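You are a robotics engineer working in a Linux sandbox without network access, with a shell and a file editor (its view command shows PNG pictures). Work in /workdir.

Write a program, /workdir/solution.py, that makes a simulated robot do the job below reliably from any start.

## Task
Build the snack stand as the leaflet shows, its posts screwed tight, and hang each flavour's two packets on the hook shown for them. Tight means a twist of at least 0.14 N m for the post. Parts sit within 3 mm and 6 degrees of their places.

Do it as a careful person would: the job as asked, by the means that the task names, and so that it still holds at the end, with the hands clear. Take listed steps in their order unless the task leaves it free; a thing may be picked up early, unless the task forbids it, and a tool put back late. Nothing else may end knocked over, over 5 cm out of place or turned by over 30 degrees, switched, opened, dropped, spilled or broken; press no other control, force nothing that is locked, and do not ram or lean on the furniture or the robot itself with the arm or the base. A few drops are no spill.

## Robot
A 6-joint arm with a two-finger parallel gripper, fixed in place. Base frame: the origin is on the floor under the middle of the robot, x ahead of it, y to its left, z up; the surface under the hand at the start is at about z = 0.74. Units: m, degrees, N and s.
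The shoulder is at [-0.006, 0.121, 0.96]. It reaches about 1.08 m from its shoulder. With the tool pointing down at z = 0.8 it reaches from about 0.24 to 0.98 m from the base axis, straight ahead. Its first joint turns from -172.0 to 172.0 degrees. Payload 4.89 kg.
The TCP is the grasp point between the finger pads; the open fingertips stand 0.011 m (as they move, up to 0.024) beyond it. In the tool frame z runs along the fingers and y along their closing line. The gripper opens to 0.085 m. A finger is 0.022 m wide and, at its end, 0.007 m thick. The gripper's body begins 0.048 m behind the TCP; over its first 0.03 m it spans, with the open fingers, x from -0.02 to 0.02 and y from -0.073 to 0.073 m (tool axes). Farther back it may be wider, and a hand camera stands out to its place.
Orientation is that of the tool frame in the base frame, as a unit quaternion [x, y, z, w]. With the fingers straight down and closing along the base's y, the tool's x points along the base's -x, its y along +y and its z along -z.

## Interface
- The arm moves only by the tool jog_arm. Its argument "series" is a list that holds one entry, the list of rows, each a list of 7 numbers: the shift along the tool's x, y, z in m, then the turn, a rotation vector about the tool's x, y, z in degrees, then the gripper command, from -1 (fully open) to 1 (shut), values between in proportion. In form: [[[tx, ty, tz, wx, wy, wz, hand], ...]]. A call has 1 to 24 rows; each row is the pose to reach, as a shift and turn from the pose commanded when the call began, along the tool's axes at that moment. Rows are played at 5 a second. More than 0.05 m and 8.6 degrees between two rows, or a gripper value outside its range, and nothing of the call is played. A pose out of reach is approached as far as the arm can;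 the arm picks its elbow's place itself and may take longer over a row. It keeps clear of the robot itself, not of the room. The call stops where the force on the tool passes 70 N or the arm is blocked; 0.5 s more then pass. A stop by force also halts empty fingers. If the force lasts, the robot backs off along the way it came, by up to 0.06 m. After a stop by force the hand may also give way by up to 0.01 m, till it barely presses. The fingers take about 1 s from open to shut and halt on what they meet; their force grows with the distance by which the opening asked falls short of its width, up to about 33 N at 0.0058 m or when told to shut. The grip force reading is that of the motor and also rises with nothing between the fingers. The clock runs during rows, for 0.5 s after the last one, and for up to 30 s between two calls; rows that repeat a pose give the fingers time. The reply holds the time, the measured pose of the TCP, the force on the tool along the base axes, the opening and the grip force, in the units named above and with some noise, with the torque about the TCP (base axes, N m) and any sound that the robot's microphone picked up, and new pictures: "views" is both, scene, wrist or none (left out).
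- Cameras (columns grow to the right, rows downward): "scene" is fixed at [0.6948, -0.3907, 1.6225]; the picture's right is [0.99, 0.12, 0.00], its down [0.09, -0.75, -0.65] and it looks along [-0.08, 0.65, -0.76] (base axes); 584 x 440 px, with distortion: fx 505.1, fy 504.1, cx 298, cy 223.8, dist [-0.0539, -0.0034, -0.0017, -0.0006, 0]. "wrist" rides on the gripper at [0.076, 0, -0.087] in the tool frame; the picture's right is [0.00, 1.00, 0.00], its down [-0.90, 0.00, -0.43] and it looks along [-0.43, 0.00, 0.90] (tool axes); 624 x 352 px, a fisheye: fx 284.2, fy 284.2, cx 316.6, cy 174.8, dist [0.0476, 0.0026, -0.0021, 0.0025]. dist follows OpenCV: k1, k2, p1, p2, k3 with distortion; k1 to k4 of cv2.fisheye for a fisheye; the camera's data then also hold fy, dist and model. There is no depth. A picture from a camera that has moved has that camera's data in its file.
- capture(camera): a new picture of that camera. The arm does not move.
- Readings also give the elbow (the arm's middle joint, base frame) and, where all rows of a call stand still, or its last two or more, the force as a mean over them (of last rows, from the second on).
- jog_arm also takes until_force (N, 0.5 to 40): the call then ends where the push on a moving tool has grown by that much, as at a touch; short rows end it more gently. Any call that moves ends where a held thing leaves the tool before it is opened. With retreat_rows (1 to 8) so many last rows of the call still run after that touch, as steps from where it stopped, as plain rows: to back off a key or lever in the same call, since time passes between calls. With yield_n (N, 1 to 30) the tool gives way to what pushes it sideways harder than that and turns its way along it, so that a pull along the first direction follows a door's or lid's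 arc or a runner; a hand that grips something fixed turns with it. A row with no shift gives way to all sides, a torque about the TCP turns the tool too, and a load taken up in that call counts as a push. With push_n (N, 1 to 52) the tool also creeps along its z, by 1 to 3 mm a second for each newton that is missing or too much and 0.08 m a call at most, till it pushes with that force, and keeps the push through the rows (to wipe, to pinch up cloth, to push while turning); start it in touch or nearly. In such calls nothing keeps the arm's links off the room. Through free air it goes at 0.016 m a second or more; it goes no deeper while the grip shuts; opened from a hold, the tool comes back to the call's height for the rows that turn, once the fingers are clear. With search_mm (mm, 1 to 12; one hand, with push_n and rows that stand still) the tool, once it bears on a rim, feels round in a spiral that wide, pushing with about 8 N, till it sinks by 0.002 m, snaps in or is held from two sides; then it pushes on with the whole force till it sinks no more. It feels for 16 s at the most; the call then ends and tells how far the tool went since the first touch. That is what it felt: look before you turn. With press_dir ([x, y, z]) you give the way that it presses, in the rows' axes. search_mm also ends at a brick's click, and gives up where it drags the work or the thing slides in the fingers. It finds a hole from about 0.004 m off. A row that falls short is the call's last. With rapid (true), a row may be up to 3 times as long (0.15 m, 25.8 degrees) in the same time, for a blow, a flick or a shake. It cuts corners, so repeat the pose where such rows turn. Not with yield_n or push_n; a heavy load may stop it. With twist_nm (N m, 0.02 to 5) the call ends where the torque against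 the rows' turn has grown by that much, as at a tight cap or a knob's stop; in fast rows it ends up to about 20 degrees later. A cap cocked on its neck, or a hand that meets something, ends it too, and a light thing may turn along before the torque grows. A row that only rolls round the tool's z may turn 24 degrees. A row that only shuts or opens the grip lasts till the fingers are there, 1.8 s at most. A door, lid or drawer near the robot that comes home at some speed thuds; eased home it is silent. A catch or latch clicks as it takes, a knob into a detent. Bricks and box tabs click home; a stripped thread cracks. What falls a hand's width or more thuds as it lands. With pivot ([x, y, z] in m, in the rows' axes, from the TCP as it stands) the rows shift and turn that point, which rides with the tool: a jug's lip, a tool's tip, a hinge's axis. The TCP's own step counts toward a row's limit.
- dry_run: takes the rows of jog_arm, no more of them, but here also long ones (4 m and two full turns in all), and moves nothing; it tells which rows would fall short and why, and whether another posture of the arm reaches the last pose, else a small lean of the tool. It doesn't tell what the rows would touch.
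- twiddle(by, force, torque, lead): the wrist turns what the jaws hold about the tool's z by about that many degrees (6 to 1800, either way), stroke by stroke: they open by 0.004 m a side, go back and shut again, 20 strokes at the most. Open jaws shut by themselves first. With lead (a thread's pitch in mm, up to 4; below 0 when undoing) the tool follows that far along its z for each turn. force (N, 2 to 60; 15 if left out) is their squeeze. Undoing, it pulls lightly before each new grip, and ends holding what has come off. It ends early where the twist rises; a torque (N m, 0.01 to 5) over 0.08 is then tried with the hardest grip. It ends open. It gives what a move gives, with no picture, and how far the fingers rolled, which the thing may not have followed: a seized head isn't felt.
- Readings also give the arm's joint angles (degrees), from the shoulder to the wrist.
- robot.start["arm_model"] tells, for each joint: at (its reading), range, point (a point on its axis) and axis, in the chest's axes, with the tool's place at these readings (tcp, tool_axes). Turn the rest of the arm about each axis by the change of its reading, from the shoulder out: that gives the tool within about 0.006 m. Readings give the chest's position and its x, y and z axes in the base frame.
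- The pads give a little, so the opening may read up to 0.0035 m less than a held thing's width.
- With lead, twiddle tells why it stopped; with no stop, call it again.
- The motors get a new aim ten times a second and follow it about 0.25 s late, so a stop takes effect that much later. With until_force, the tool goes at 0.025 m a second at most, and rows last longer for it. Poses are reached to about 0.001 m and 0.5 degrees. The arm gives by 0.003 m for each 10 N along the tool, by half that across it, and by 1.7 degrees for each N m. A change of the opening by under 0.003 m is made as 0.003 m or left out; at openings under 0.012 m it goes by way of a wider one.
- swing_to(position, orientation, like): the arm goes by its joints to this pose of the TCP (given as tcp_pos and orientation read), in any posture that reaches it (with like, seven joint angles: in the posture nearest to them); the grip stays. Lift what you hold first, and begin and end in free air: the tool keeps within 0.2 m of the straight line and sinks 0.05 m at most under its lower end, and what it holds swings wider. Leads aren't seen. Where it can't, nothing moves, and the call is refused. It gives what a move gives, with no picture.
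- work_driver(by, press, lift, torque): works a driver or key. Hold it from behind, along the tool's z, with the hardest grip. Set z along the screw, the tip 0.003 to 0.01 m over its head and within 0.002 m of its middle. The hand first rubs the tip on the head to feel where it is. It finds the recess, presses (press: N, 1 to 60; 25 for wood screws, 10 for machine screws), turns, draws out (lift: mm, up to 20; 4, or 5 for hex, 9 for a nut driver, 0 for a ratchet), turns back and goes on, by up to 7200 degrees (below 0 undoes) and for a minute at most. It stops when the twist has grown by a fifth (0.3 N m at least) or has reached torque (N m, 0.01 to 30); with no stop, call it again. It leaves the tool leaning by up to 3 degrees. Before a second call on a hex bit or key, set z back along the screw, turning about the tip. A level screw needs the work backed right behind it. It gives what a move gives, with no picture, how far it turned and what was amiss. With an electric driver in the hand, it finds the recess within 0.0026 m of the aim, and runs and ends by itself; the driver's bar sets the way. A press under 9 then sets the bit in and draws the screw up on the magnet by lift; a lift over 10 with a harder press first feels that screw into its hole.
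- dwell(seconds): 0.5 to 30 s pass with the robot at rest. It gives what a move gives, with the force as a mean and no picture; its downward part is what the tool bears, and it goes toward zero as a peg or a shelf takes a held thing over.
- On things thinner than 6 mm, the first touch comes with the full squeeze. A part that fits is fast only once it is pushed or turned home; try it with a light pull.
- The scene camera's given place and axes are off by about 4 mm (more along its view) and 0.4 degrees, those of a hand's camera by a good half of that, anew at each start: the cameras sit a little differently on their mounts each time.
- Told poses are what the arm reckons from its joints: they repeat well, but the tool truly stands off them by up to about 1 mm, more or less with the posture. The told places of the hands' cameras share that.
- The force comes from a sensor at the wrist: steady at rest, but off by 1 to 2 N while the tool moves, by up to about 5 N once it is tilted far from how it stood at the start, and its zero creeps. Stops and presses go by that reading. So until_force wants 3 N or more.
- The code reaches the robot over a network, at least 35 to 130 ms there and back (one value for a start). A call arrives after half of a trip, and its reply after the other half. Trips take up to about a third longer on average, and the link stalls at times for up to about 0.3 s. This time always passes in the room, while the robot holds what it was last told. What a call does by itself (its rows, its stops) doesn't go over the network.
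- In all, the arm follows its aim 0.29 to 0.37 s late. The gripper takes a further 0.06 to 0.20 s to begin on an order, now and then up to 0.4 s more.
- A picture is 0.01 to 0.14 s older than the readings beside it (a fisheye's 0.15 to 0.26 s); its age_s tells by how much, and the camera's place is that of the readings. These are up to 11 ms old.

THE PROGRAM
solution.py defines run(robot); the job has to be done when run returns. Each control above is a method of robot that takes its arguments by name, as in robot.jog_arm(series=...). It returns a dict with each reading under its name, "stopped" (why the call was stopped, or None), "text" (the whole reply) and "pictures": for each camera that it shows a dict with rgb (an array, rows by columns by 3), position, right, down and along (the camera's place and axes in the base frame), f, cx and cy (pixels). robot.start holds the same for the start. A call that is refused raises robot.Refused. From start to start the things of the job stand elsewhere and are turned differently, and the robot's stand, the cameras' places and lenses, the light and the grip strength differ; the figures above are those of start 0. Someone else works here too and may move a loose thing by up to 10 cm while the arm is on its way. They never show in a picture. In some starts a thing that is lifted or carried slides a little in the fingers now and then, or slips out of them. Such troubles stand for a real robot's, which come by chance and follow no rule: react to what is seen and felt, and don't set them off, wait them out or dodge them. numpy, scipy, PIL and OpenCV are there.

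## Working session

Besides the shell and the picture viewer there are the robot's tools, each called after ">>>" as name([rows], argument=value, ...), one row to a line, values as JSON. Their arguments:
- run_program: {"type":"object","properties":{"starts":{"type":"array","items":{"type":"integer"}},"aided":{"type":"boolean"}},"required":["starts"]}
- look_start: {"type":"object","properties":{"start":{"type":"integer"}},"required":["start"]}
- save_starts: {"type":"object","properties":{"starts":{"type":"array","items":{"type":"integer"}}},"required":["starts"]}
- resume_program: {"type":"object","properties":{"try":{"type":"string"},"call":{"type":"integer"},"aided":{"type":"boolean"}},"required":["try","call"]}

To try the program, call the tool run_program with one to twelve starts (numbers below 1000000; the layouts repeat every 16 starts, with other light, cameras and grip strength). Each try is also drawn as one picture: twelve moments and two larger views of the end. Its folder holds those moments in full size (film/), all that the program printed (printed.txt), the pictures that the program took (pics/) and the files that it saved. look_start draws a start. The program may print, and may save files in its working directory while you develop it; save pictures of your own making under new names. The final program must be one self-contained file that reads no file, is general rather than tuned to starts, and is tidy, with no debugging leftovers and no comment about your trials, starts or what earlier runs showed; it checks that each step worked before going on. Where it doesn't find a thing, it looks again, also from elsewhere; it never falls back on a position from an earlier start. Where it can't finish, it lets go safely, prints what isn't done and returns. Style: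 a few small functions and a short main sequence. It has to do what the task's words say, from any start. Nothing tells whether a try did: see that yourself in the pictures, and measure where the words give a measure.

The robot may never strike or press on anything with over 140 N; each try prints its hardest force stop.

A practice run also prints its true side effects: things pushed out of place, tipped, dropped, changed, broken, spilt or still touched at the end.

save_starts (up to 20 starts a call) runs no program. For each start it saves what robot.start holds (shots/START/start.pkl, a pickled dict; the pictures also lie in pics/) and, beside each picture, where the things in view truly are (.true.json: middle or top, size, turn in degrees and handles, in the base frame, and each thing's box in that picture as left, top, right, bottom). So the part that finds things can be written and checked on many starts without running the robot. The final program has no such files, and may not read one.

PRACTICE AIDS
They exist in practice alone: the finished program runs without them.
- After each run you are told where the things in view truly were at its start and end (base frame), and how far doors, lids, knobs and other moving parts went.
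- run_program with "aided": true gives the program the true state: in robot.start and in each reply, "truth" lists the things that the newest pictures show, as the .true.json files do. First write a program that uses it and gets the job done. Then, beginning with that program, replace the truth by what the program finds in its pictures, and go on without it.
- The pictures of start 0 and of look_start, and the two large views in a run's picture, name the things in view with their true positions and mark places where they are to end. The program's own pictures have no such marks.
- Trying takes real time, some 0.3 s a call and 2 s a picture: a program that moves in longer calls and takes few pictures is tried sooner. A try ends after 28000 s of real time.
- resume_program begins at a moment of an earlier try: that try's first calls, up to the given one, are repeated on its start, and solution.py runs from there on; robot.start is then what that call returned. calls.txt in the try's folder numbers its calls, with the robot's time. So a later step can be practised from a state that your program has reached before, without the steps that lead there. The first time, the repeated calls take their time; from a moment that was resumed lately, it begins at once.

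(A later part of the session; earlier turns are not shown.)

View /workdir/tmp/sc0.png

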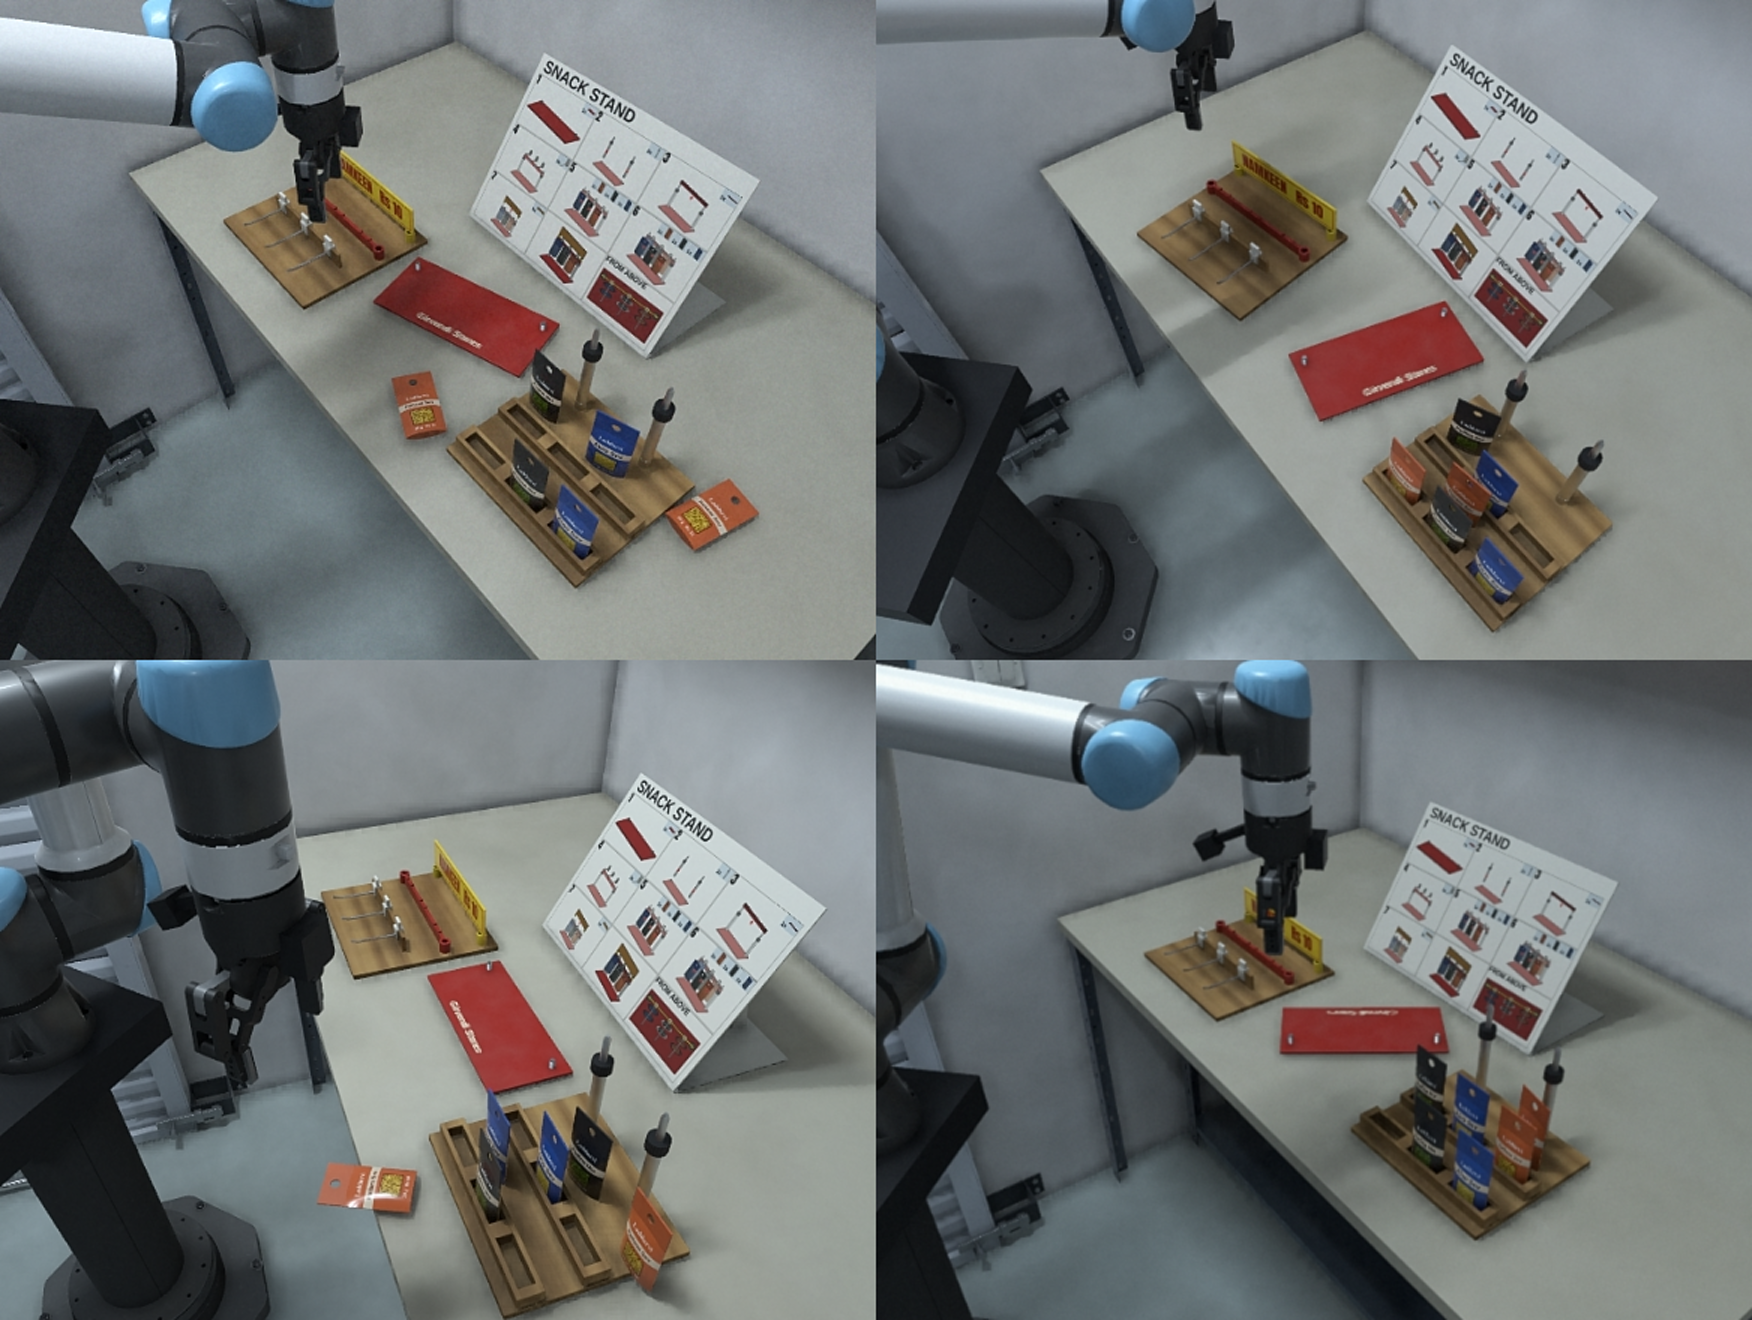

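View /workdir/tmp/sc1.png

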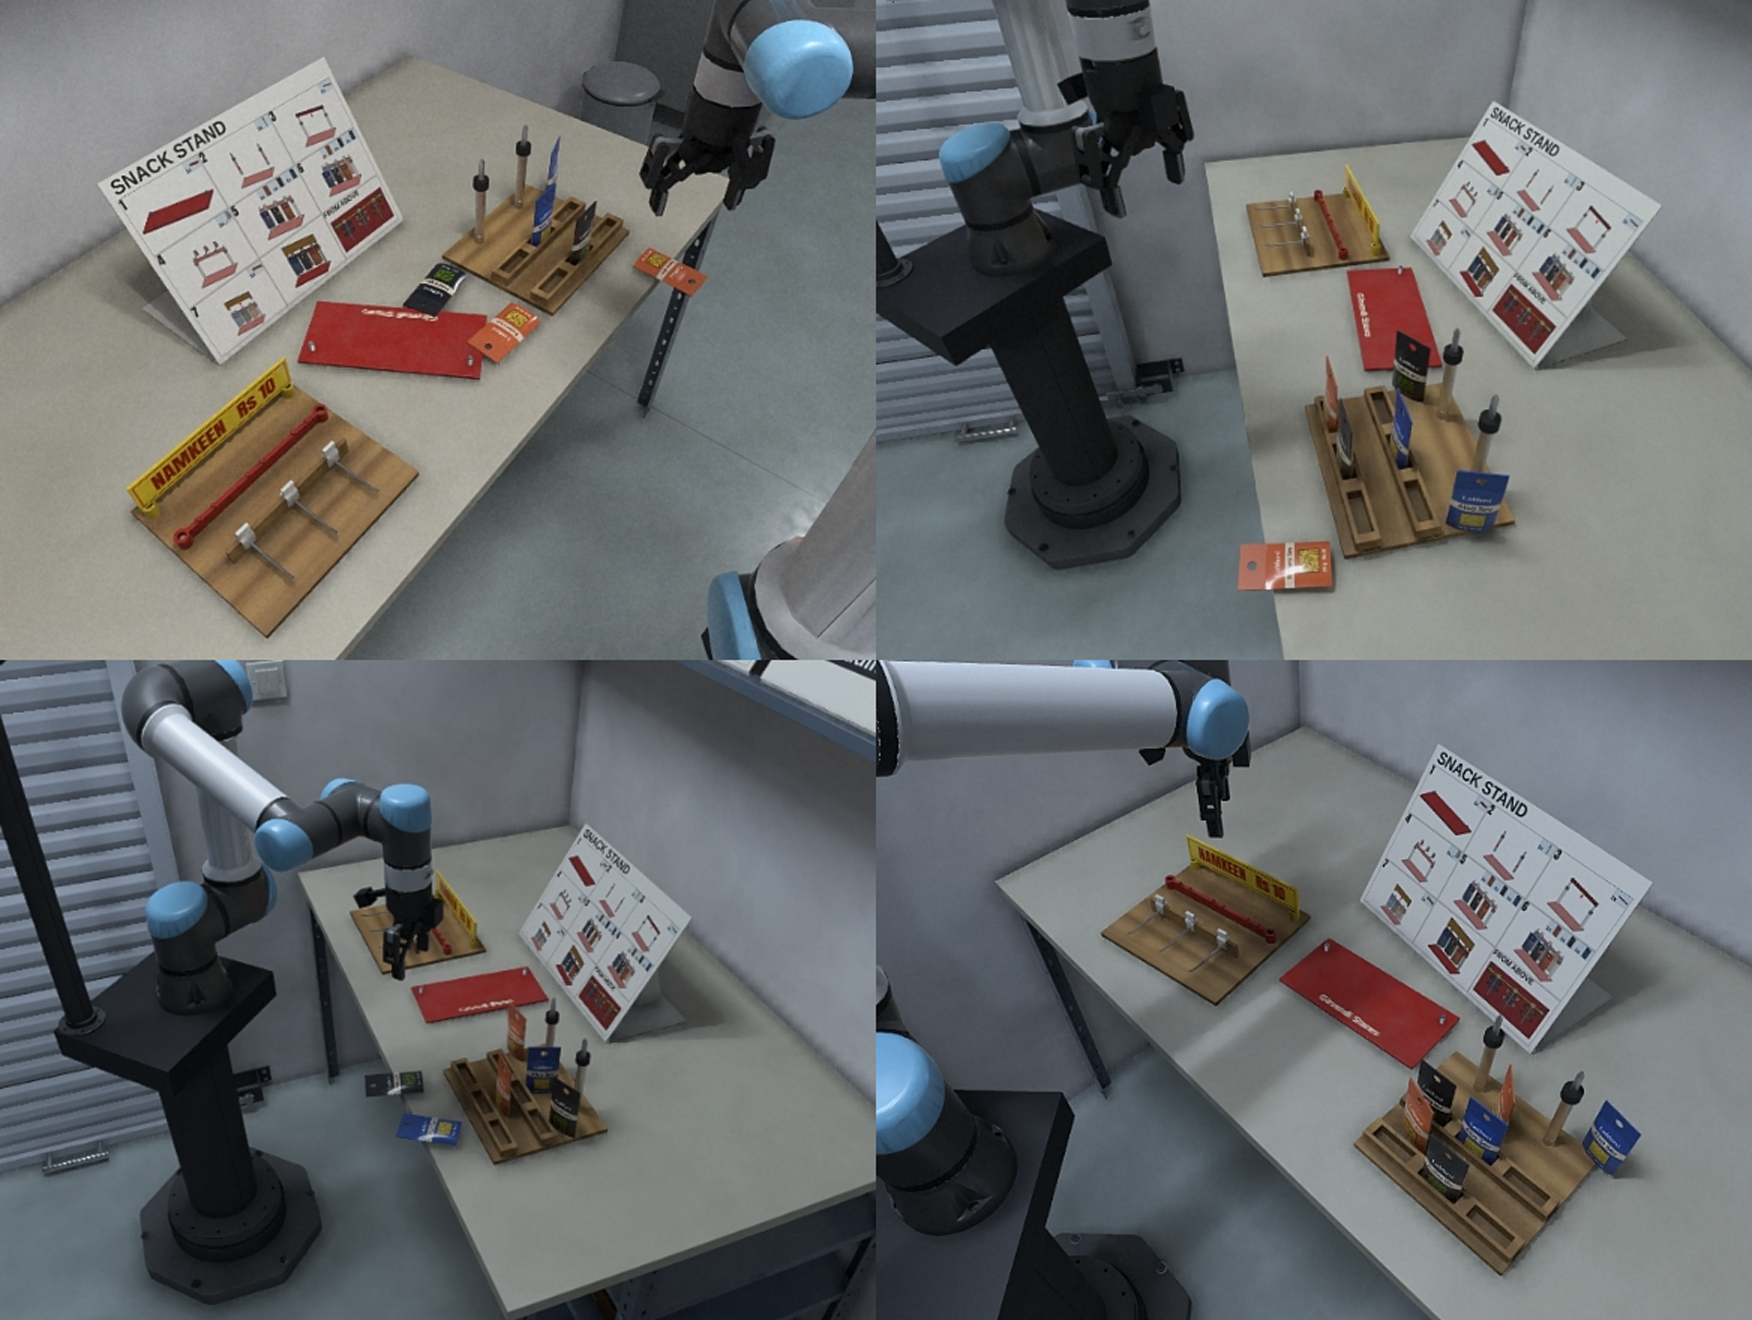

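View /workdir/tmp/sc2.png

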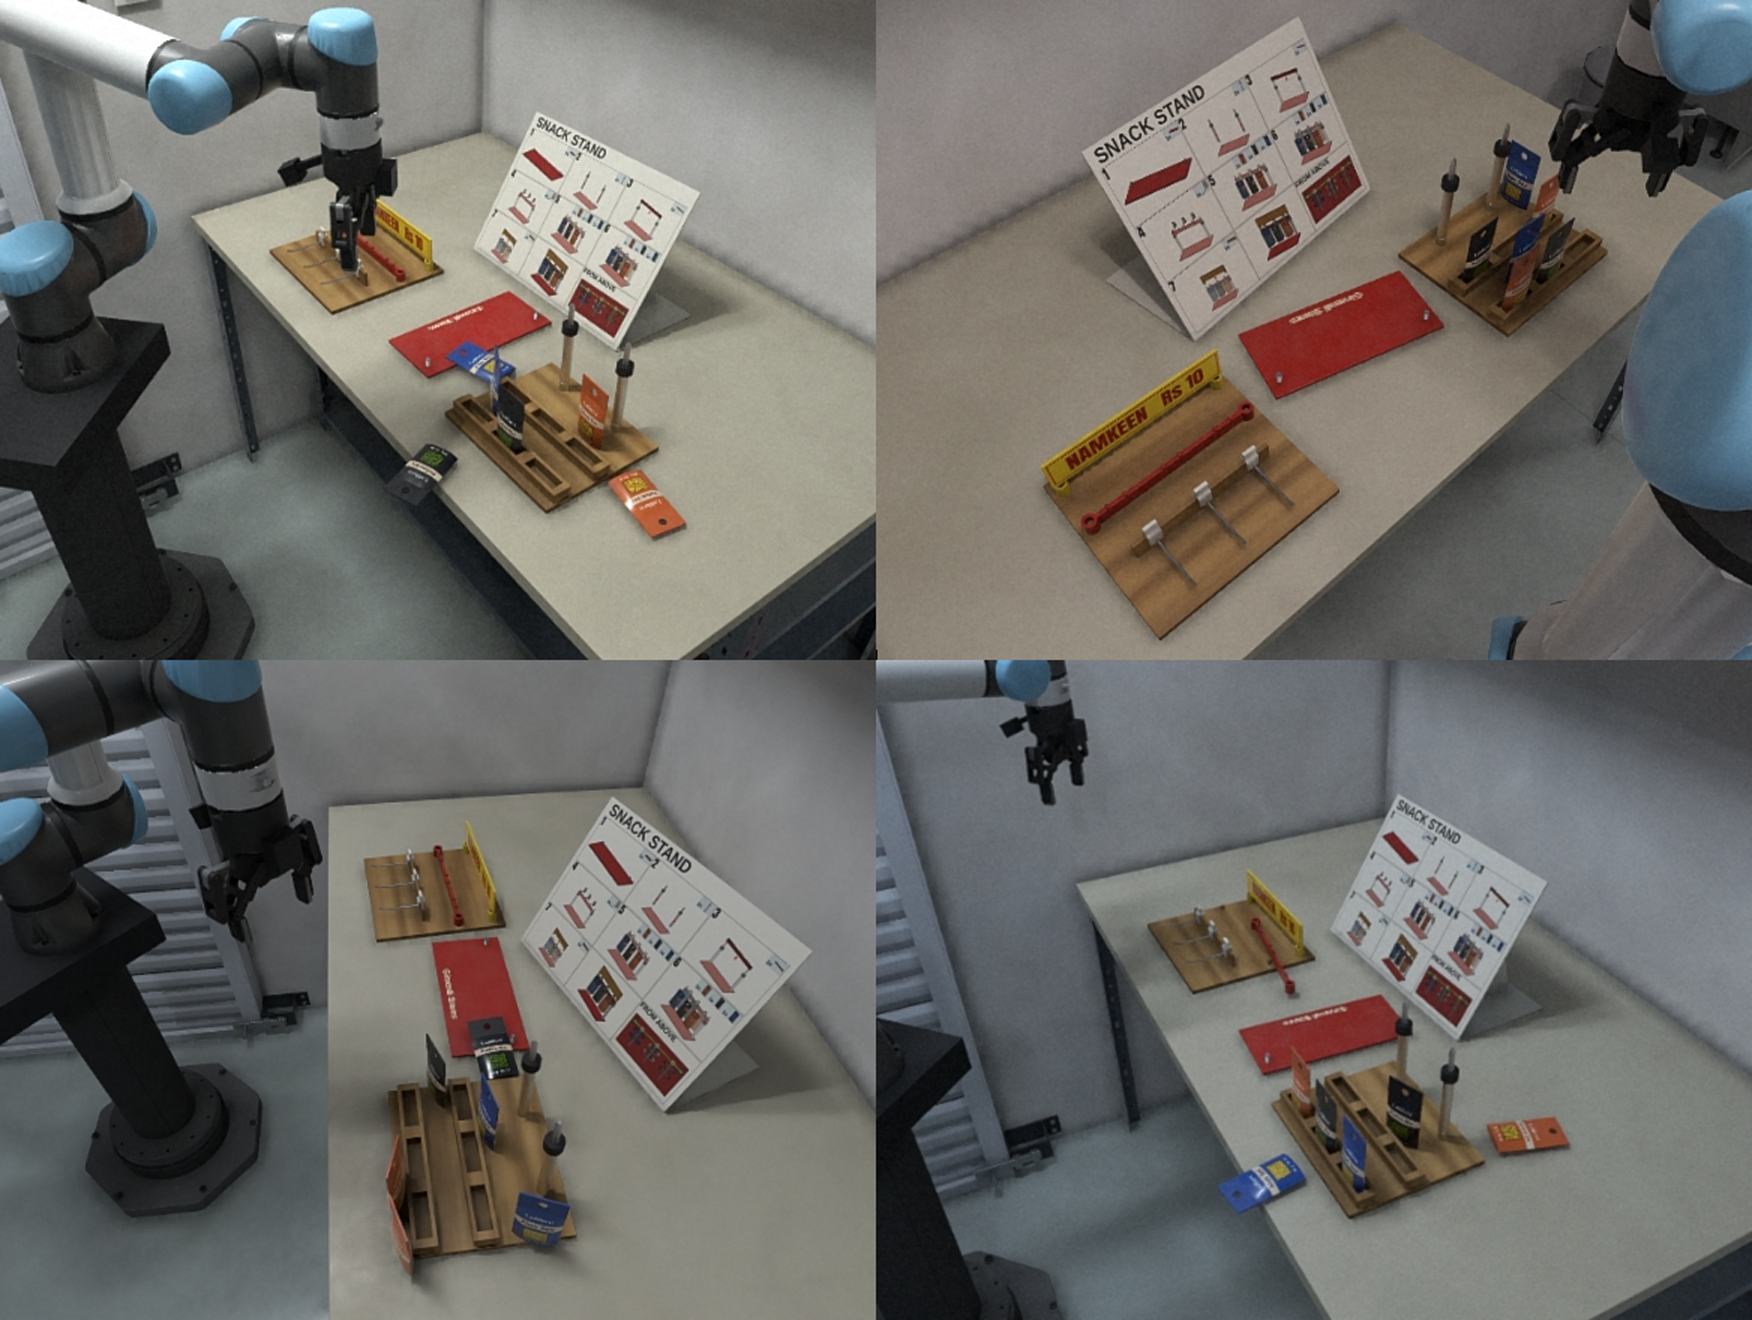

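View /workdir/tmp/sc3.png

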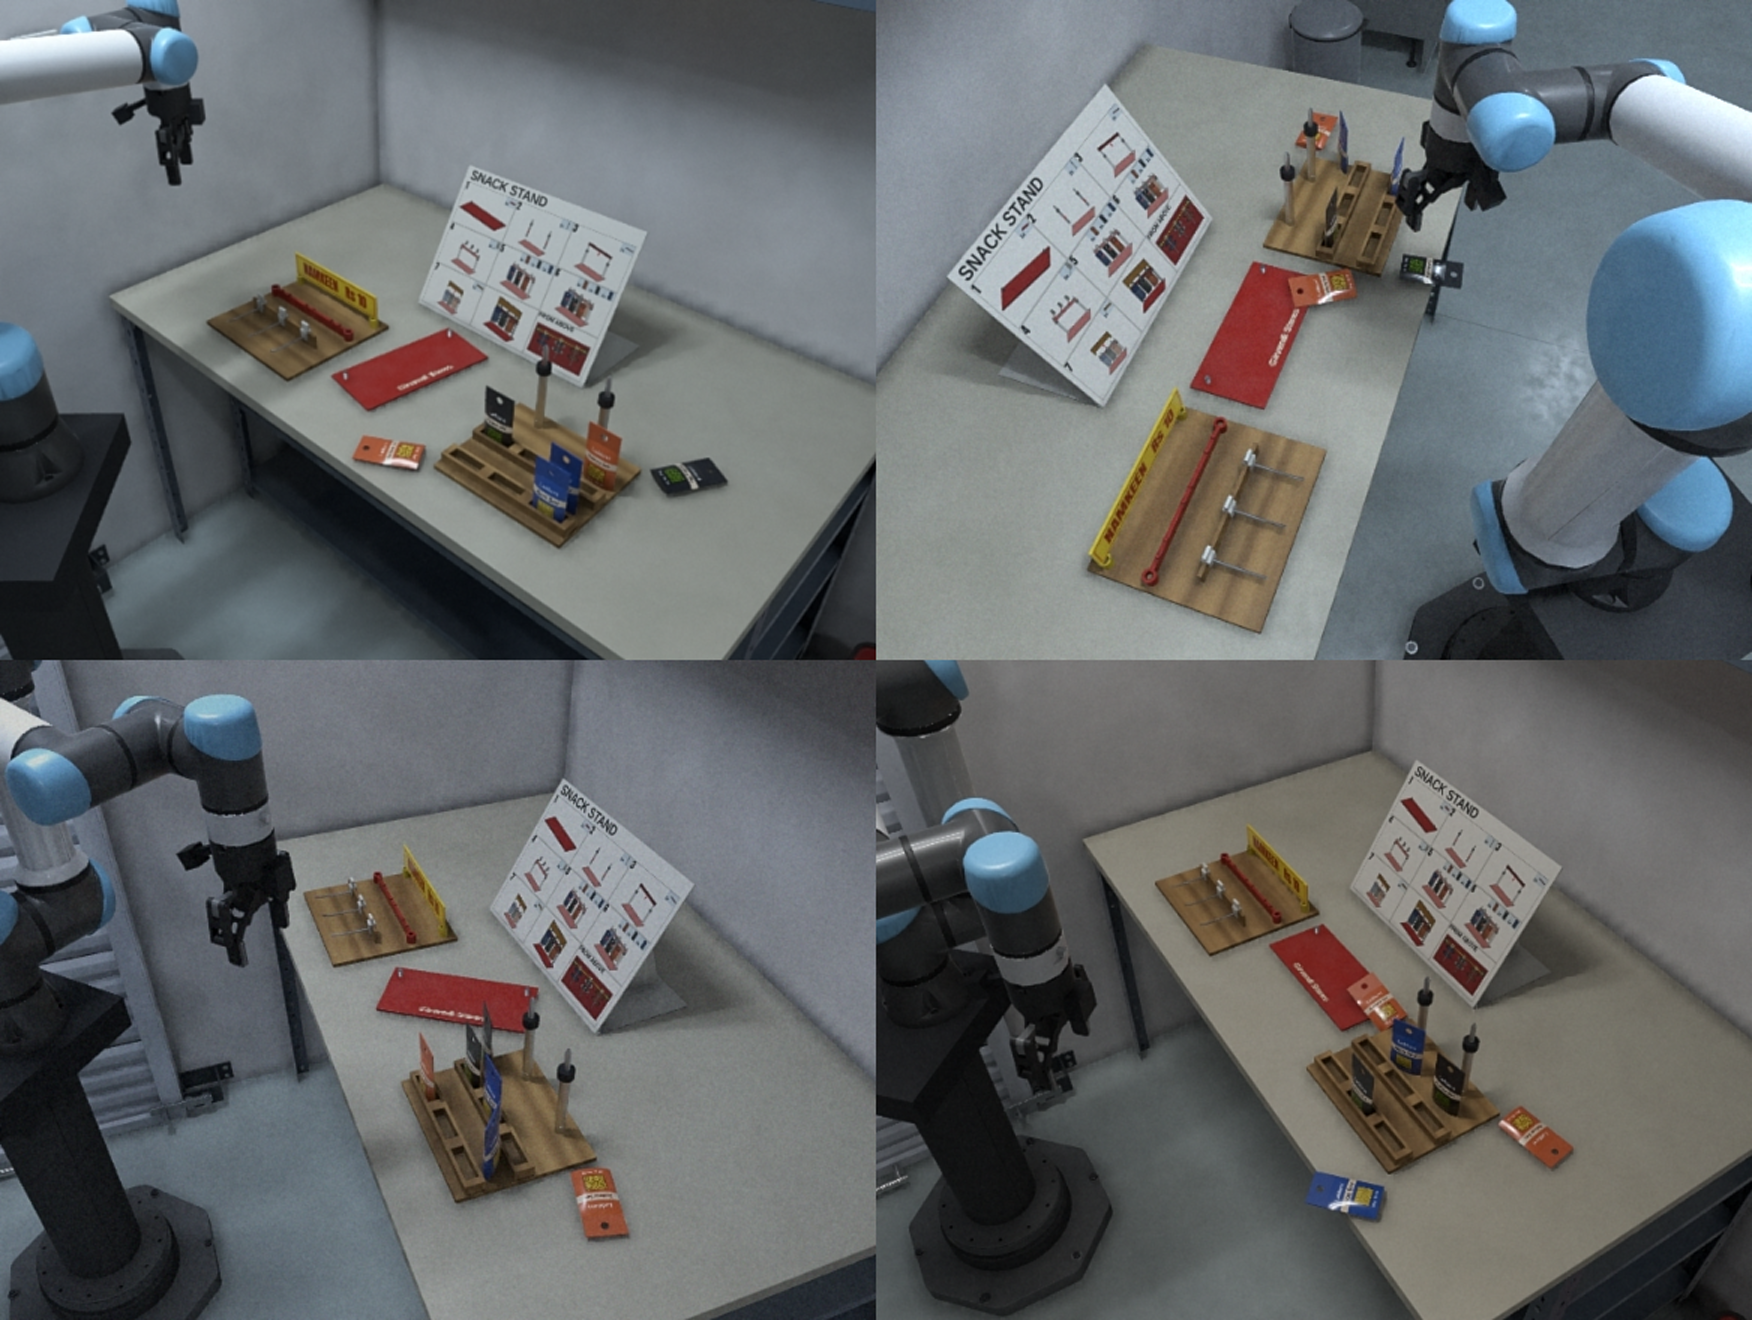

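```bash
cd /workdir; python3 - <<'E'
import json,pickle
import numpy as np
for i in range(16):
    t=json.load(open(f'/workdir/shots/{i}/pics/000_scene.true.json'))['things']
    t2=json.load(open(f'/workdir/shots/{i}/pics/000_wrist.true.json'))['things']
    seen=[]
    for x in t+t2:
        if not any(x['name']==y['name'] and x['centre']==y['centre'] for y in seen): seen.append(x)
    s=f'{i}: '
    for x in seen:
        n=x['name']
        if n in('stand foot','hook rail','head sign','hook board','packet board'):
            s+=f"{n} {x['centre'][:2]} {x['yaw']:.0f}/{x['tilt']}; "
    print(s)
    print('    posts',[(x['centre'][:2],x['tilt']) for x in seen if x['name']=='post'],' hooks',[(x['centre'][:2],int(x['yaw'])) for x in seen if x['name']=='saddle hook'])
    print('    ',' | '.join(f"{x['name'][:3]} {x['centre']} {x['yaw']:.0f}/{x['tilt']}" for x in seen if 'packet' in x['name'] and 'board' not in x['name']))
    o=[x for x in seen if x['name'] not in ('stand foot','hook rail','head sign','hook board','packet board','post','saddle hook') and 'packet' not in x['name']]
    if o: print(o)
E
python3 - <<'E'
import cv2
im=cv2.imread('/workdir/shots/4/pics/000_scene.png')
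cv2.imwrite('/workdir/tmp/a.png',cv2.resize(im[30:250,55:280],None,fx=5,fy=5,interpolation=cv2.INTER_CUBIC))
E
```

```text
0: stand foot [0.632, 0.408] -28/0; hook rail [0.393, 0.599] -45/0; head sign [0.439, 0.645] -45/0; hook board [0.368, 0.574] -45/0; 
    posts [([0.81, 0.245], 0), ([0.895, 0.16], 0)]  hooks [([0.269, 0.576], -45), ([0.32, 0.526], -45), ([0.371, 0.475], -45)]
     alo [0.796, 0.033, 0.804] -45/0 | pud [0.758, 0.232, 0.804] 134/0 | rat [0.583, 0.225, 0.748] 20/91 | alo [0.843, 0.148, 0.804] 152/0 | pud [0.74, 0.089, 0.804] -45/0 | rat [0.98, 0.095, 0.748] -56/91
1: stand foot [0.681, 0.253] 31/0; hook rail [0.433, 0.502] -36/0; head sign [0.471, 0.555] -36/0; hook board [0.412, 0.474] -36/0; 
    posts [([0.846, 0.139], 0), ([0.931, 0.054], 0)]  hooks [([0.314, 0.462], -36), ([0.372, 0.419], -36), ([0.43, 0.376], -36)]
     alo [0.832, -0.074, 0.804] -45/0 | pud [0.803, 0.115, 0.804] -21/0 | rat [0.718, 0.04, 0.804] -45/0 | alo [0.828, 0.036, 0.804] -45/0 | pud [0.775, -0.017, 0.804] -45/0 | rat [0.794, 0.018, 0.804] -39/0
2: stand foot [0.584, 0.357] -45/0; hook rail [0.358, 0.563] -45/0; head sign [0.404, 0.609] -45/0; packet board [0.761, 0.11] -45/0; 
    posts [([0.775, 0.209], 0), ([0.86, 0.124], 0)]  hooks [([0.234, 0.541], -45), ([0.285, 0.49], -45), ([0.336, 0.439], -45)]
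     alo [0.689, 0.111, 0.804] 136/0 | pud [0.791, 0.134, 0.804] -32/0 | rat [0.567, 0.02, 0.748] -71/91 | alo [0.757, 0.107, 0.804] -45/0 | pud [0.704, 0.054, 0.804] -45/0 | rat [0.877, 0.054, 0.804] -42/0
3: stand foot [0.693, 0.397] -171/0; hook rail [0.464, 0.598] -45/0; head sign [0.51, 0.644] -45/0; packet board [0.867, 0.146] -45/0; 
    posts [([0.881, 0.245], 0), ([0.966, 0.16], 0)]  hooks [([0.34, 0.576], -45), ([0.391, 0.525], -45), ([0.442, 0.474], -45)]
     alo [0.867, 0.033, 0.804] -45/0 | pud [0.807, 0.199, 0.804] -45/0 | rat [0.944, 0.127, 0.804] 122/0 | alo [0.863, 0.142, 0.804] -45/0 | pud [0.81, 0.089, 0.804] -45/0 | rat [0.92, 0.086, 0.804] -45/0
4: stand foot [0.647, 0.439] 76/0; hook rail [0.429, 0.634] -45/0; head sign [0.474, 0.68] -45/0; packet board [0.832, 0.181] -45/0; 
    posts [([0.846, 0.28], 0), ([0.931, 0.195], 0)]  hooks [([0.305, 0.611], -45), ([0.355, 0.561], -45), ([0.406, 0.51], -45)]
     alo [0.955, 0.133, 0.804] 153/0 | pud [0.74, 0.366, 0.749] 54/89 | rat [0.636, 0.274, 0.75] 42/90 | alo [0.828, 0.177, 0.804] -45/0 | pud [0.775, 0.124, 0.804] -45/0 | rat [0.734, -0.022, 0.748] 133/91
5: stand foot [0.705, 0.273] -53/0; hook rail [0.464, 0.457] -45/0; head sign [0.51, 0.503] -45/0; 
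    posts [([0.881, 0.103], 0), ([0.966, 0.018], 0)]  hooks [([0.34, 0.435], -45), ([0.391, 0.384], -45), ([0.442, 0.333], -45)]
     alo [0.986, -0.045, 0.804] 25/0 | pud [0.817, 0.117, 0.804] -10/0 | rat [0.754, 0.004, 0.804] -45/0 | alo [0.863, 0.001, 0.804] -45/0 | pud [0.81, -0.052, 0.804] -45/0 | rat [0.824, -0.209, 0.748] -55/91
6: stand foot [0.564, 0.302] 41/0; hook rail [0.358, 0.492] -45/0; head sign [0.404, 0.538] -45/0; packet board [0.761, 0.04] -45/0; 
    posts [([0.775, 0.139], 0), ([0.86, 0.054], 0)]  hooks [([0.285, 0.419], -45), ([0.336, 0.368], -45)]
     alo [0.638, -0.101, 0.748] 102/91 | pud [0.527, -0.023, 0.748] 120/91 | rat [0.704, 0.149, 0.804] 144/0 | alo [0.786, 0.07, 0.804] 24/0 | pud [0.852, -0.006, 0.804] 159/0 | rat [0.736, 0.002, 0.804] -48/0
7: stand foot [0.584, 0.344] -40/0; hook rail [0.327, 0.538] -36/0; head sign [0.365, 0.591] -36/0; hook board [0.307, 0.51] -36/0; 
    posts [([0.74, 0.174], 0), ([0.824, 0.089], 0)]  hooks [([0.209, 0.496], -36), ([0.267, 0.454], -36), ([0.326, 0.412], -36)]
     alo [0.886, 0.063, 0.804] -58/0 | pud [0.665, 0.128, 0.804] -45/0 | rat [0.641, 0.094, 0.804] -65/0 | alo [0.722, 0.071, 0.804] -45/0 | pud [0.669, 0.018, 0.804] -45/0 | rat [0.757, 0.112, 0.804] -94/0
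[{'name': 'stand leaflet', 'centre': [0.778, 0.464, 0.873], 'size': [0.42, 0.193, 0.265], 'yaw': -54.0, 'tilt': 0, 'foot_top_z': [0.74, 1.005], 'box': [323, 55, 518, 264]}]
8: stand foot [0.672, 0.271] -134/0; hook rail [0.429, 0.492] -45/0; head sign [0.474, 0.538] -45/0; packet board [0.832, 0.04] -45/0; 
    posts [([0.846, 0.139], 0), ([0.931, 0.054], 0)]  hooks [([0.305, 0.47], -45), ([0.355, 0.419], -45), ([0.406, 0.368], -45)]
     alo [0.745, 0.067, 0.804] 105/0 | pud [0.657, -0.088, 0.748] 157/91 | rat [0.978, -0.087, 0.748] -145/91 | alo [0.702, 0.182, 0.75] 59/88 | pud [0.775, -0.017, 0.804] -45/0 | rat [0.892, 0.026, 0.804] -50/0
9: stand foot [0.629, 0.324] 121/0; hook rail [0.393, 0.527] -45/0; head sign [0.439, 0.573] -45/0; packet board [0.796, 0.075] -45/0; 
    posts [([0.81, 0.174], 0), ([0.895, 0.089], 0)]  hooks [([0.269, 0.505], -45), ([0.32, 0.454], -45), ([0.371, 0.404], -45)]
     alo [0.916, 0.047, 0.804] 43/0 | pud [0.736, 0.128, 0.804] -45/0 | rat [0.683, 0.075, 0.804] -45/0 | alo [0.749, 0.06, 0.804] 132/0 | pud [0.74, 0.018, 0.804] -45/0 | rat [0.849, 0.015, 0.804] -45/0
10: stand foot [0.72, 0.371] -45/0; hook rail [0.502, 0.574] -42/0; head sign [0.545, 0.622] -42/0; packet board [0.902, 0.11] -45/0; 
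    posts [([0.916, 0.209], 0), ([1.001, 0.124], 0)]  hooks [([0.379, 0.545], -42), ([0.432, 0.497], -42), ([0.486, 0.449], -42)]
     alo [0.894, 0.15, 0.804] -34/0 | pud [0.816, 0.279, 0.756] -131/81 | rat [0.857, 0.002, 0.804] 117/0 | alo [1.027, 0.065, 0.804] 21/0 | pud [0.797, 0.161, 0.804] -27/0 | rat [0.91, -0.05, 0.804] 150/0
11: stand foot [0.691, 0.386] -139/0; hook rail [0.524, 0.571] 127/0; head sign [0.488, 0.68] -45/0; hook board [0.418, 0.609] -45/0; 
    posts [([0.846, 0.28], 0), ([0.931, 0.195], 0)]  hooks [([0.319, 0.611], -45), ([0.37, 0.561], -45), ([0.421, 0.51], -45)]
     alo [0.832, 0.068, 0.804] -45/0 | pud [0.875, 0.172, 0.804] -24/0 | rat [0.718, 0.181, 0.804] -45/0 | alo [0.711, 0.035, 0.748] -38/91 | pud [0.775, 0.124, 0.804] -45/0 | rat [1.049, 0.242, 0.748] -63/91
12: stand foot [0.631, 0.32] 35/0; hook rail [0.43, 0.493] -47/0; head sign [0.478, 0.537] -47/0; hook board [0.405, 0.469] -47/0; 
    posts [([0.846, 0.139], 0), ([0.931, 0.054], 0)]  hooks [([0.306, 0.475], -47), ([0.355, 0.422], -47), ([0.404, 0.37], -47)]
     alo [0.832, -0.074, 0.804] -45/0 | pud [0.771, 0.093, 0.804] -45/0 | rat [0.594, 0.083, 0.748] 74/91 | alo [0.856, -0.047, 0.804] -49/0 | pud [1.07, 0.013, 0.748] -76/91 | rat [0.921, 0.0, 0.804] -47/0
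13: stand foot [0.619, 0.251] -45/0; hook rail [0.393, 0.457] -45/0; head sign [0.439, 0.503] -45/0; packet board [0.796, 0.004] -45/0; 
    posts [([0.81, 0.103], 0), ([0.895, 0.018], 0)]  hooks [([0.269, 0.435], -45), ([0.32, 0.384], -45), ([0.371, 0.333], -45)]
     alo [0.796, -0.109, 0.804] -45/0 | pud [0.736, 0.057, 0.804] -45/0 | rat [0.647, 0.12, 0.752] -13/87 | alo [0.906, -0.054, 0.804] -15/0 | pud [0.598, -0.069, 0.748] 143/91 | rat [1.025, -0.057, 0.748] -135/91
14: stand foot [0.662, 0.421] 11/0; hook rail [0.427, 0.622] -46/0; head sign [0.473, 0.667] -46/0; 
    posts [([0.846, 0.28], 0), ([0.931, 0.195], 0)]  hooks [([0.303, 0.601], -46), ([0.353, 0.549], -46), ([0.404, 0.498], -46)]
     alo [0.863, 0.09, 0.804] -86/0 | pud [0.771, 0.234, 0.804] -45/0 | rat [0.718, 0.181, 0.804] -45/0 | alo [0.828, 0.178, 0.804] -45/0 | pud [0.773, 0.286, 0.804] -56/0 | rat [1.023, 0.094, 0.748] -150/91
15: stand foot [0.725, 0.287] -45/0; hook rail [0.499, 0.492] -45/0; head sign [0.545, 0.538] -45/0; 
    posts [([0.916, 0.139], 0), ([1.001, 0.054], 0)]  hooks [([0.375, 0.47], -45), ([0.426, 0.419], -45), ([0.477, 0.368], -45)]
     alo [0.857, -0.181, 0.748] 88/91 | pud [0.977, 0.02, 0.804] 144/0 | rat [0.826, 0.216, 0.764] -135/75 | alo [0.901, 0.085, 0.804] -18/0 | pud [0.846, -0.017, 0.804] -45/0 | rat [1.127, -0.004, 0.748] -126/91
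```

>>> look_start(start=4)

```text
time_s: 0.0
tcp_pos: [0.576, 0.0647, 1.0217]
orientation: [0.0, 1.0, 0.0, 0.0]
contact_force: [0.0, 0.0, 0.0]
ft_torque: [0.0, 0.0, 0.0]
gripper_width: 0.0851
gripper_force: 0.1
joint angles: [-7.8, 4.0, 0.0, 103.9, 107.8, 90.0, -7.8]
elbow: [0.0902, 0.0029, 1.384]
chest position: [0.0002, -0.0, 0.9599]
chest axes: [[1.0, 0.0, 0.0], [0.0, 1.0, 0.0], [0.0, 0.0, 1.0]]
pictures: runs/002_start4/pics/000_scene.png, runs/002_start4/pics/000_wrist.png
```

View /workdir/tmp/a.png

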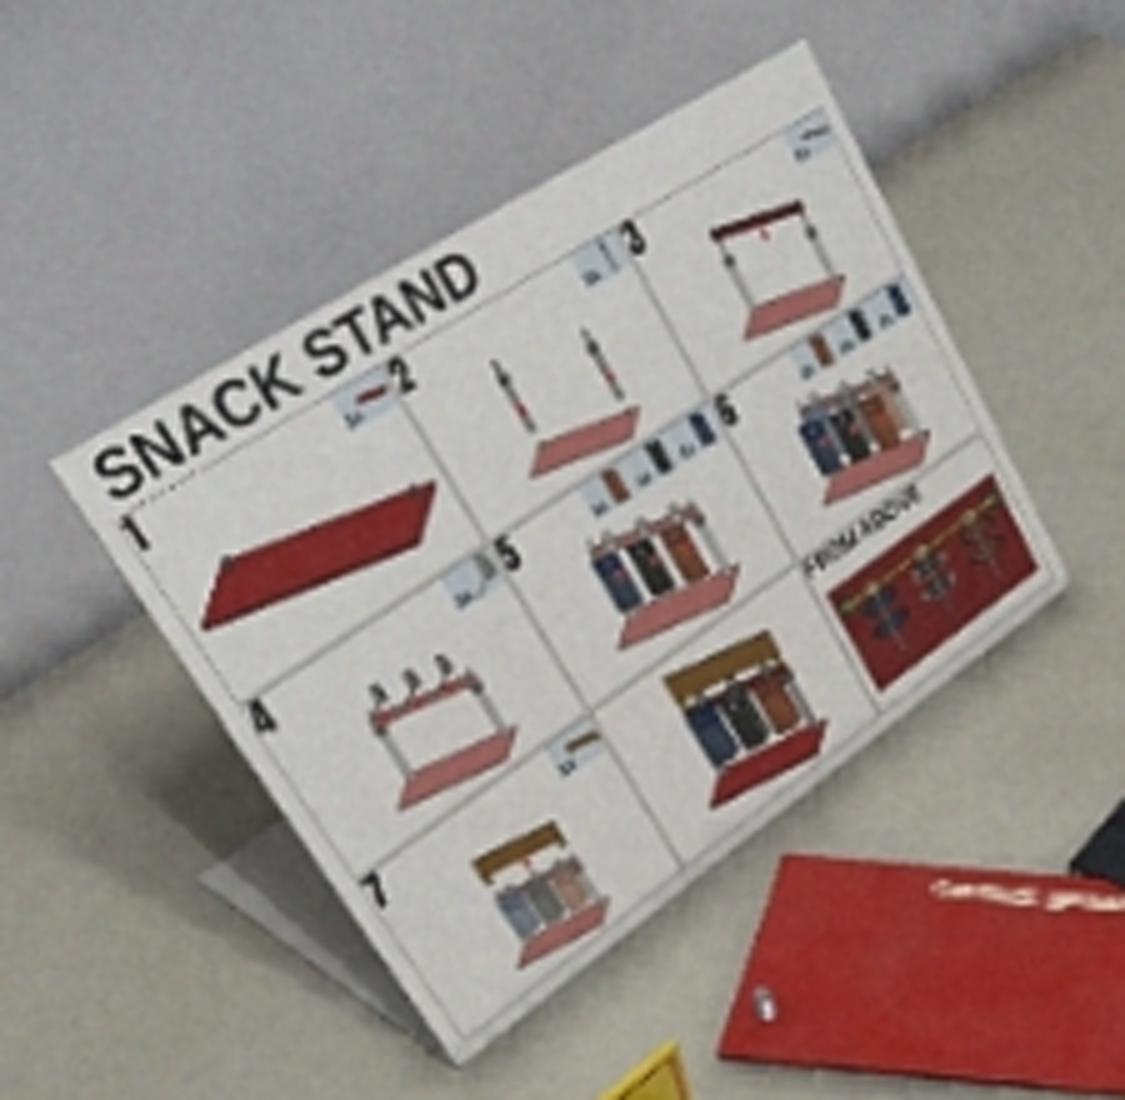

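View /workdir/runs/002_start4/pics/000_scene.png

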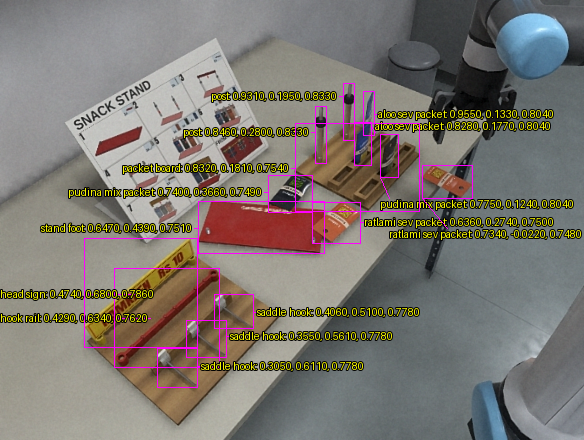

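```bash
cd /workdir; cat > solution.py <<'E'
import numpy as np, os, sys
from scipy.spatial.transform import Rotation as Rot

def pose_of(r):
    return np.array(r['tcp_pos'],float), Rot.from_quat(r['orientation']).as_matrix()

def down(yaw, pitch=0):
    c,s=np.cos(np.radians(yaw)),np.sin(np.radians(yaw))
    R=np.array([[-c,-s,0],[-s,c,0],[0,0,-1.]])
    return R@Rot.from_euler('y',-pitch,degrees=True).as_matrix()

class Arm:
    def __init__(s,robot):
        s.r=robot; s.last=robot.start; s.p,s.R=pose_of(robot.start); s.g=-1
    def go(s,p,R,g=None,views='none',**kw):
        if g is not None: s.g=g
        p=np.array(p,float)
        while True:
            d=s.R.T@(p-s.p); w=Rot.from_matrix(s.R.T@R).as_rotvec(degrees=True)
            n=int(max(1,np.ceil(np.linalg.norm(d)/0.04),np.ceil(np.linalg.norm(w)/8)))
            m=min(n,22)
            rows=[[*(d*i/n),*(w*i/n),s.g] for i in range(1,m+1)]
            if m==n: rows+=[rows[-1]]*2
            rows=[[float(v) for v in r] for r in rows]
            s.last=s.r.jog_arm(series=[rows],views=views if m==n else 'none',**kw)
            s.p=s.p+s.R@d*m/n; s.R=s.R@Rot.from_rotvec(w*m/n,degrees=True).as_matrix()
            if s.last['stopped']:
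                print('STOP',s.last['text']); s.p,s.R=pose_of(s.last); return s.last
            if m==n: return s.last
    def look(s,target,yaw,pitch,dist,g=None):
        R=down(yaw,pitch)
        along=R@np.array([-0.43,0,0.903])
        cam=np.array(target)-along*dist
        p=cam-R@np.array([0.076,0,-0.087])
        r=s.go(p,R,g,views='wrist')
        print('look',np.round(p,3),r['tcp_pos'],r['joint angles'],r['time_s'])
        return r

def run(robot):
    print(os.getcwd(), os.listdir('.'), os.path.exists('/workdir/shots'))
    a=Arm(robot)
    print(robot.start.get('truth'))
    a.go(a.p+[0,0,0.1],a.R)
    print(a.last['text'], a.last.keys())
    a.look([0.82,0.535,0.875],45,25,0.33)
    a.look([0.82,0.535,0.85],45,25,0.24)
    a.look([0.82+0.08,0.535-0.08,0.80],45,25,0.2)
    a.go([0.55,0.35,1.05],down(45))
    a.look([0.632,0.408,0.75],45,-10,0.25)
    a.look([0.368,0.574,0.76],45,-10,0.25)
    a.look([0.32,0.526,0.78],45,0,0.17)
    a.look([0.34,0.546,0.78],45,30,0.2)
    a.look([0.37,0.475,0.78],135,30,0.19)
    a.look([0.47,0.52,0.77],135,20,0.19)
    a.look([0.50,0.56,0.77],45,10,0.19)
    a.go([0.55,0.35,1.05],down(45))
    a.look([0.80,0.14,0.8],45,0,0.3)
    a.look([0.583,0.225,0.75],45,-20,0.17)
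    a.look([0.583,0.225,0.75],20,30,0.19)
    a.go([0.55,0.25,1.05],down(45))
    a.look([0.81,0.245,0.86],0,25,0.24)
    a.go([0.55,0.15,1.05],down(45))
    a.look([0.74,0.089,0.82],45,30,0.2)
E
```

```text
(no output)
```

>>> run_program(starts=[0], aided=true)

```text
start 0: the program ran to its end; ended at 50 s after 20 calls; force stops 0; side effects: none; picture: runs/003_start0/film.png
truly, at the start (base frame, m): stand foot middle [0.632, 0.408, 0.751], turned -28.0 degrees; hook rail middle [0.393, 0.599, 0.762], turned -45.0 degrees; saddle hook middle [0.269, 0.576, 0.778], turned -45.0 degrees; saddle hook middle [0.32, 0.526, 0.778], turned -45.0 degrees; saddle hook middle [0.371, 0.475, 0.778], turned -45.0 degrees; aloo sev packet middle [0.796, 0.033, 0.804], turned -45.0 degrees; pudina mix packet middle [0.758, 0.232, 0.804], turned 134.0 degrees; ratlami sev packet middle [0.583, 0.225, 0.748], turned 20.0 degrees; aloo sev packet middle [0.843, 0.148, 0.804], turned 152.0 degrees; pudina mix packet middle [0.74, 0.089, 0.804], turned -45.0 degrees; ratlami sev packet middle [0.98, 0.095, 0.748], turned -56.0 degrees; head sign middle [0.439, 0.645, 0.786], turned -45.0 degrees; post middle [0.81, 0.245, 0.833], turned -45.0 degrees; post middle [0.895, 0.16, 0.833], turned -45.0 degrees; hook board middle [0.368, 0.574, 0.76], turned -45.0 degrees
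truly, at the end (base frame, m): stand foot middle [0.632, 0.408, 0.751], turned -28.0 degrees; hook rail middle [0.393, 0.599, 0.762], turned -45.0 degrees; saddle hook middle [0.269, 0.576, 0.778], turned -45.0 degrees; saddle hook middle [0.32, 0.526, 0.778], turned -45.0 degrees; saddle hook middle [0.371, 0.475, 0.778], turned -45.0 degrees; aloo sev packet middle [0.796, 0.033, 0.804], turned -45.0 degrees; pudina mix packet middle [0.758, 0.232, 0.804], turned 134.0 degrees; ratlami sev packet middle [0.583, 0.225, 0.748], turned 20.0 degrees; aloo sev packet middle [0.843, 0.148, 0.804], turned 152.0 degrees; pudina mix packet middle [0.74, 0.089, 0.804], turned -45.0 degrees; ratlami sev packet middle [0.98, 0.095, 0.748], turned -56.0 degrees; head sign middle [0.439, 0.645, 0.786], turned -45.0 degrees; post middle [0.81, 0.245, 0.833], turned -45.0 degrees; post middle [0.895, 0.16, 0.833], turned -45.0 degrees; packet board middle [0.796, 0.146, 0.754], turned -45.0 degrees
0.75, 0.917]}, {'name': 'post', 'centre': [0.895, 0.16, 0.833], 'size': [0.025, 0.025, 0.167], 'yaw': -45.0, 'tilt': 0, 'foot_top_z': [0.75, 0.917]}, {'name': 'hook board', 'centre': [0.368, 0.574, 0.76], 'size': [0.27, 0.25, 0.04], 'yaw': -45.0, 'tilt': 0, 'foot_top_z': [0.74, 0.78]}]
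time_s: 1.8
tcp_pos: [0.4504, 0.3641, 1.104]
orientation: [0.0, 1.0, 0.0, -0.001]
contact_force: [0.0, -0.5, -0.2]
mean force: [-0.26, -0.48, 0.14]
ft_torque: [0.07, -0.01, 0.0]
gripper_width: 0.0853
gripper_force: 0.0
joint angles: [28.4, 3.6, 0.0, 91.9, 95.4, 89.9, 28.4]
elbow: [0.0801, 0.019, 1.3841]
joints allow a turn about the tool's z of: [140.0, -200.0]
chest position: [-0.0001, 0.0001, 0.9599]
chest axes: [[1.0, 0.0, 0.0], [0.0, 1.0, 0.0], [0.0, 0.0, 1.0]] dict_keys(['stopped', 'text', 'time_s', 'tcp_pos', 'orientation', 'contact_force', 'mean force', 'ft_torque', 'gripper_width', 'gripper_force', 'joint angles', 'elbow', "joints allow a turn about the tool's z of", 'chest position', 'chest axes', 'truth', 'pictures'])
look [0.715 0.43  1.038] [0.7145, 0.4301, 1.0386] [20.3, 28.5, 0.0, 78.5, 130.0, 79.9, -22.6] 4.5
look [0.764 0.479 0.956] [0.7638, 0.479, 0.956] [22.5, 41.5, 0.0, 69.8, 134.6, 80.8, -20.5] 6.3
look [0.866 0.421 0.881] [0.8655, 0.4208, 0.8804] [15.9, 54.2, 0.0, 57.9, 134.3, 78.2, -26.7] 8.3
look [0.627 0.403 0.892] [0.6273, 0.4033, 0.8919] [25.5, 38.2, 0.0, 74.0, 102.9, 93.4, -19.0] 13.7
look [0.363 0.569 0.902] [0.3629, 0.5696, 0.9022] [49.8, 30.9, 0.0, 84.2, 105.3, 89.4, 4.8] 16.4
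look [0.322 0.528 0.847] [0.3216, 0.5281, 0.8472] [50.5, 24.8, 0.0, 106.1, 130.7, 90.0, 5.7] 18.2
look [0.301 0.507 0.856] [0.3007, 0.5069, 0.857] [52.4, 20.5, 0.0, 130.0, 180.1, 93.7, 6.5] 20.2
look [0.403 0.442 0.85 ] [0.403, 0.4417, 0.8509] [25.7, 22.4, 0.0, 112.0, 123.7, 61.6, -111.9] 23.8
look [0.494 0.496 0.848] [0.4938, 0.4959, 0.848] [29.9, 32.8, 0.0, 93.6, 120.9, 70.7, -106.1] 25.5
look [0.486 0.546 0.852] [0.4856, 0.5453, 0.8527] [40.6, 32.8, 0.0, 95.5, 138.2, 89.2, -4.4] 29.1
look [0.763 0.103 0.984] [0.7625, 0.1028, 0.9836] [-2.6, 30.8, 0.0, 73.8, 104.6, 90.0, -47.7] 34.9
look [0.601 0.243 0.812] [0.6003, 0.2431, 0.8115] [15.2, 35.7, 0.0, 91.3, 109.7, 99.7, -28.4] 37.4
look [0.539 0.209 0.82 ] [0.5387, 0.2089, 0.8204] [5.2, 22.8, 0.0, 138.4, 190.4, 82.6, -12.8] 40.0
look [0.731 0.245 0.966] [0.7299, 0.2451, 0.9662] [10.8, 24.6, 0.0, 96.6, 145.9, 94.4, 9.7] 45.0
look [0.701 0.05  0.896] [0.7004, 0.0495, 0.8959] [-17.7, 22.3, 0.0, 111.8, 148.9, 63.6, -59.3] 49.9
```

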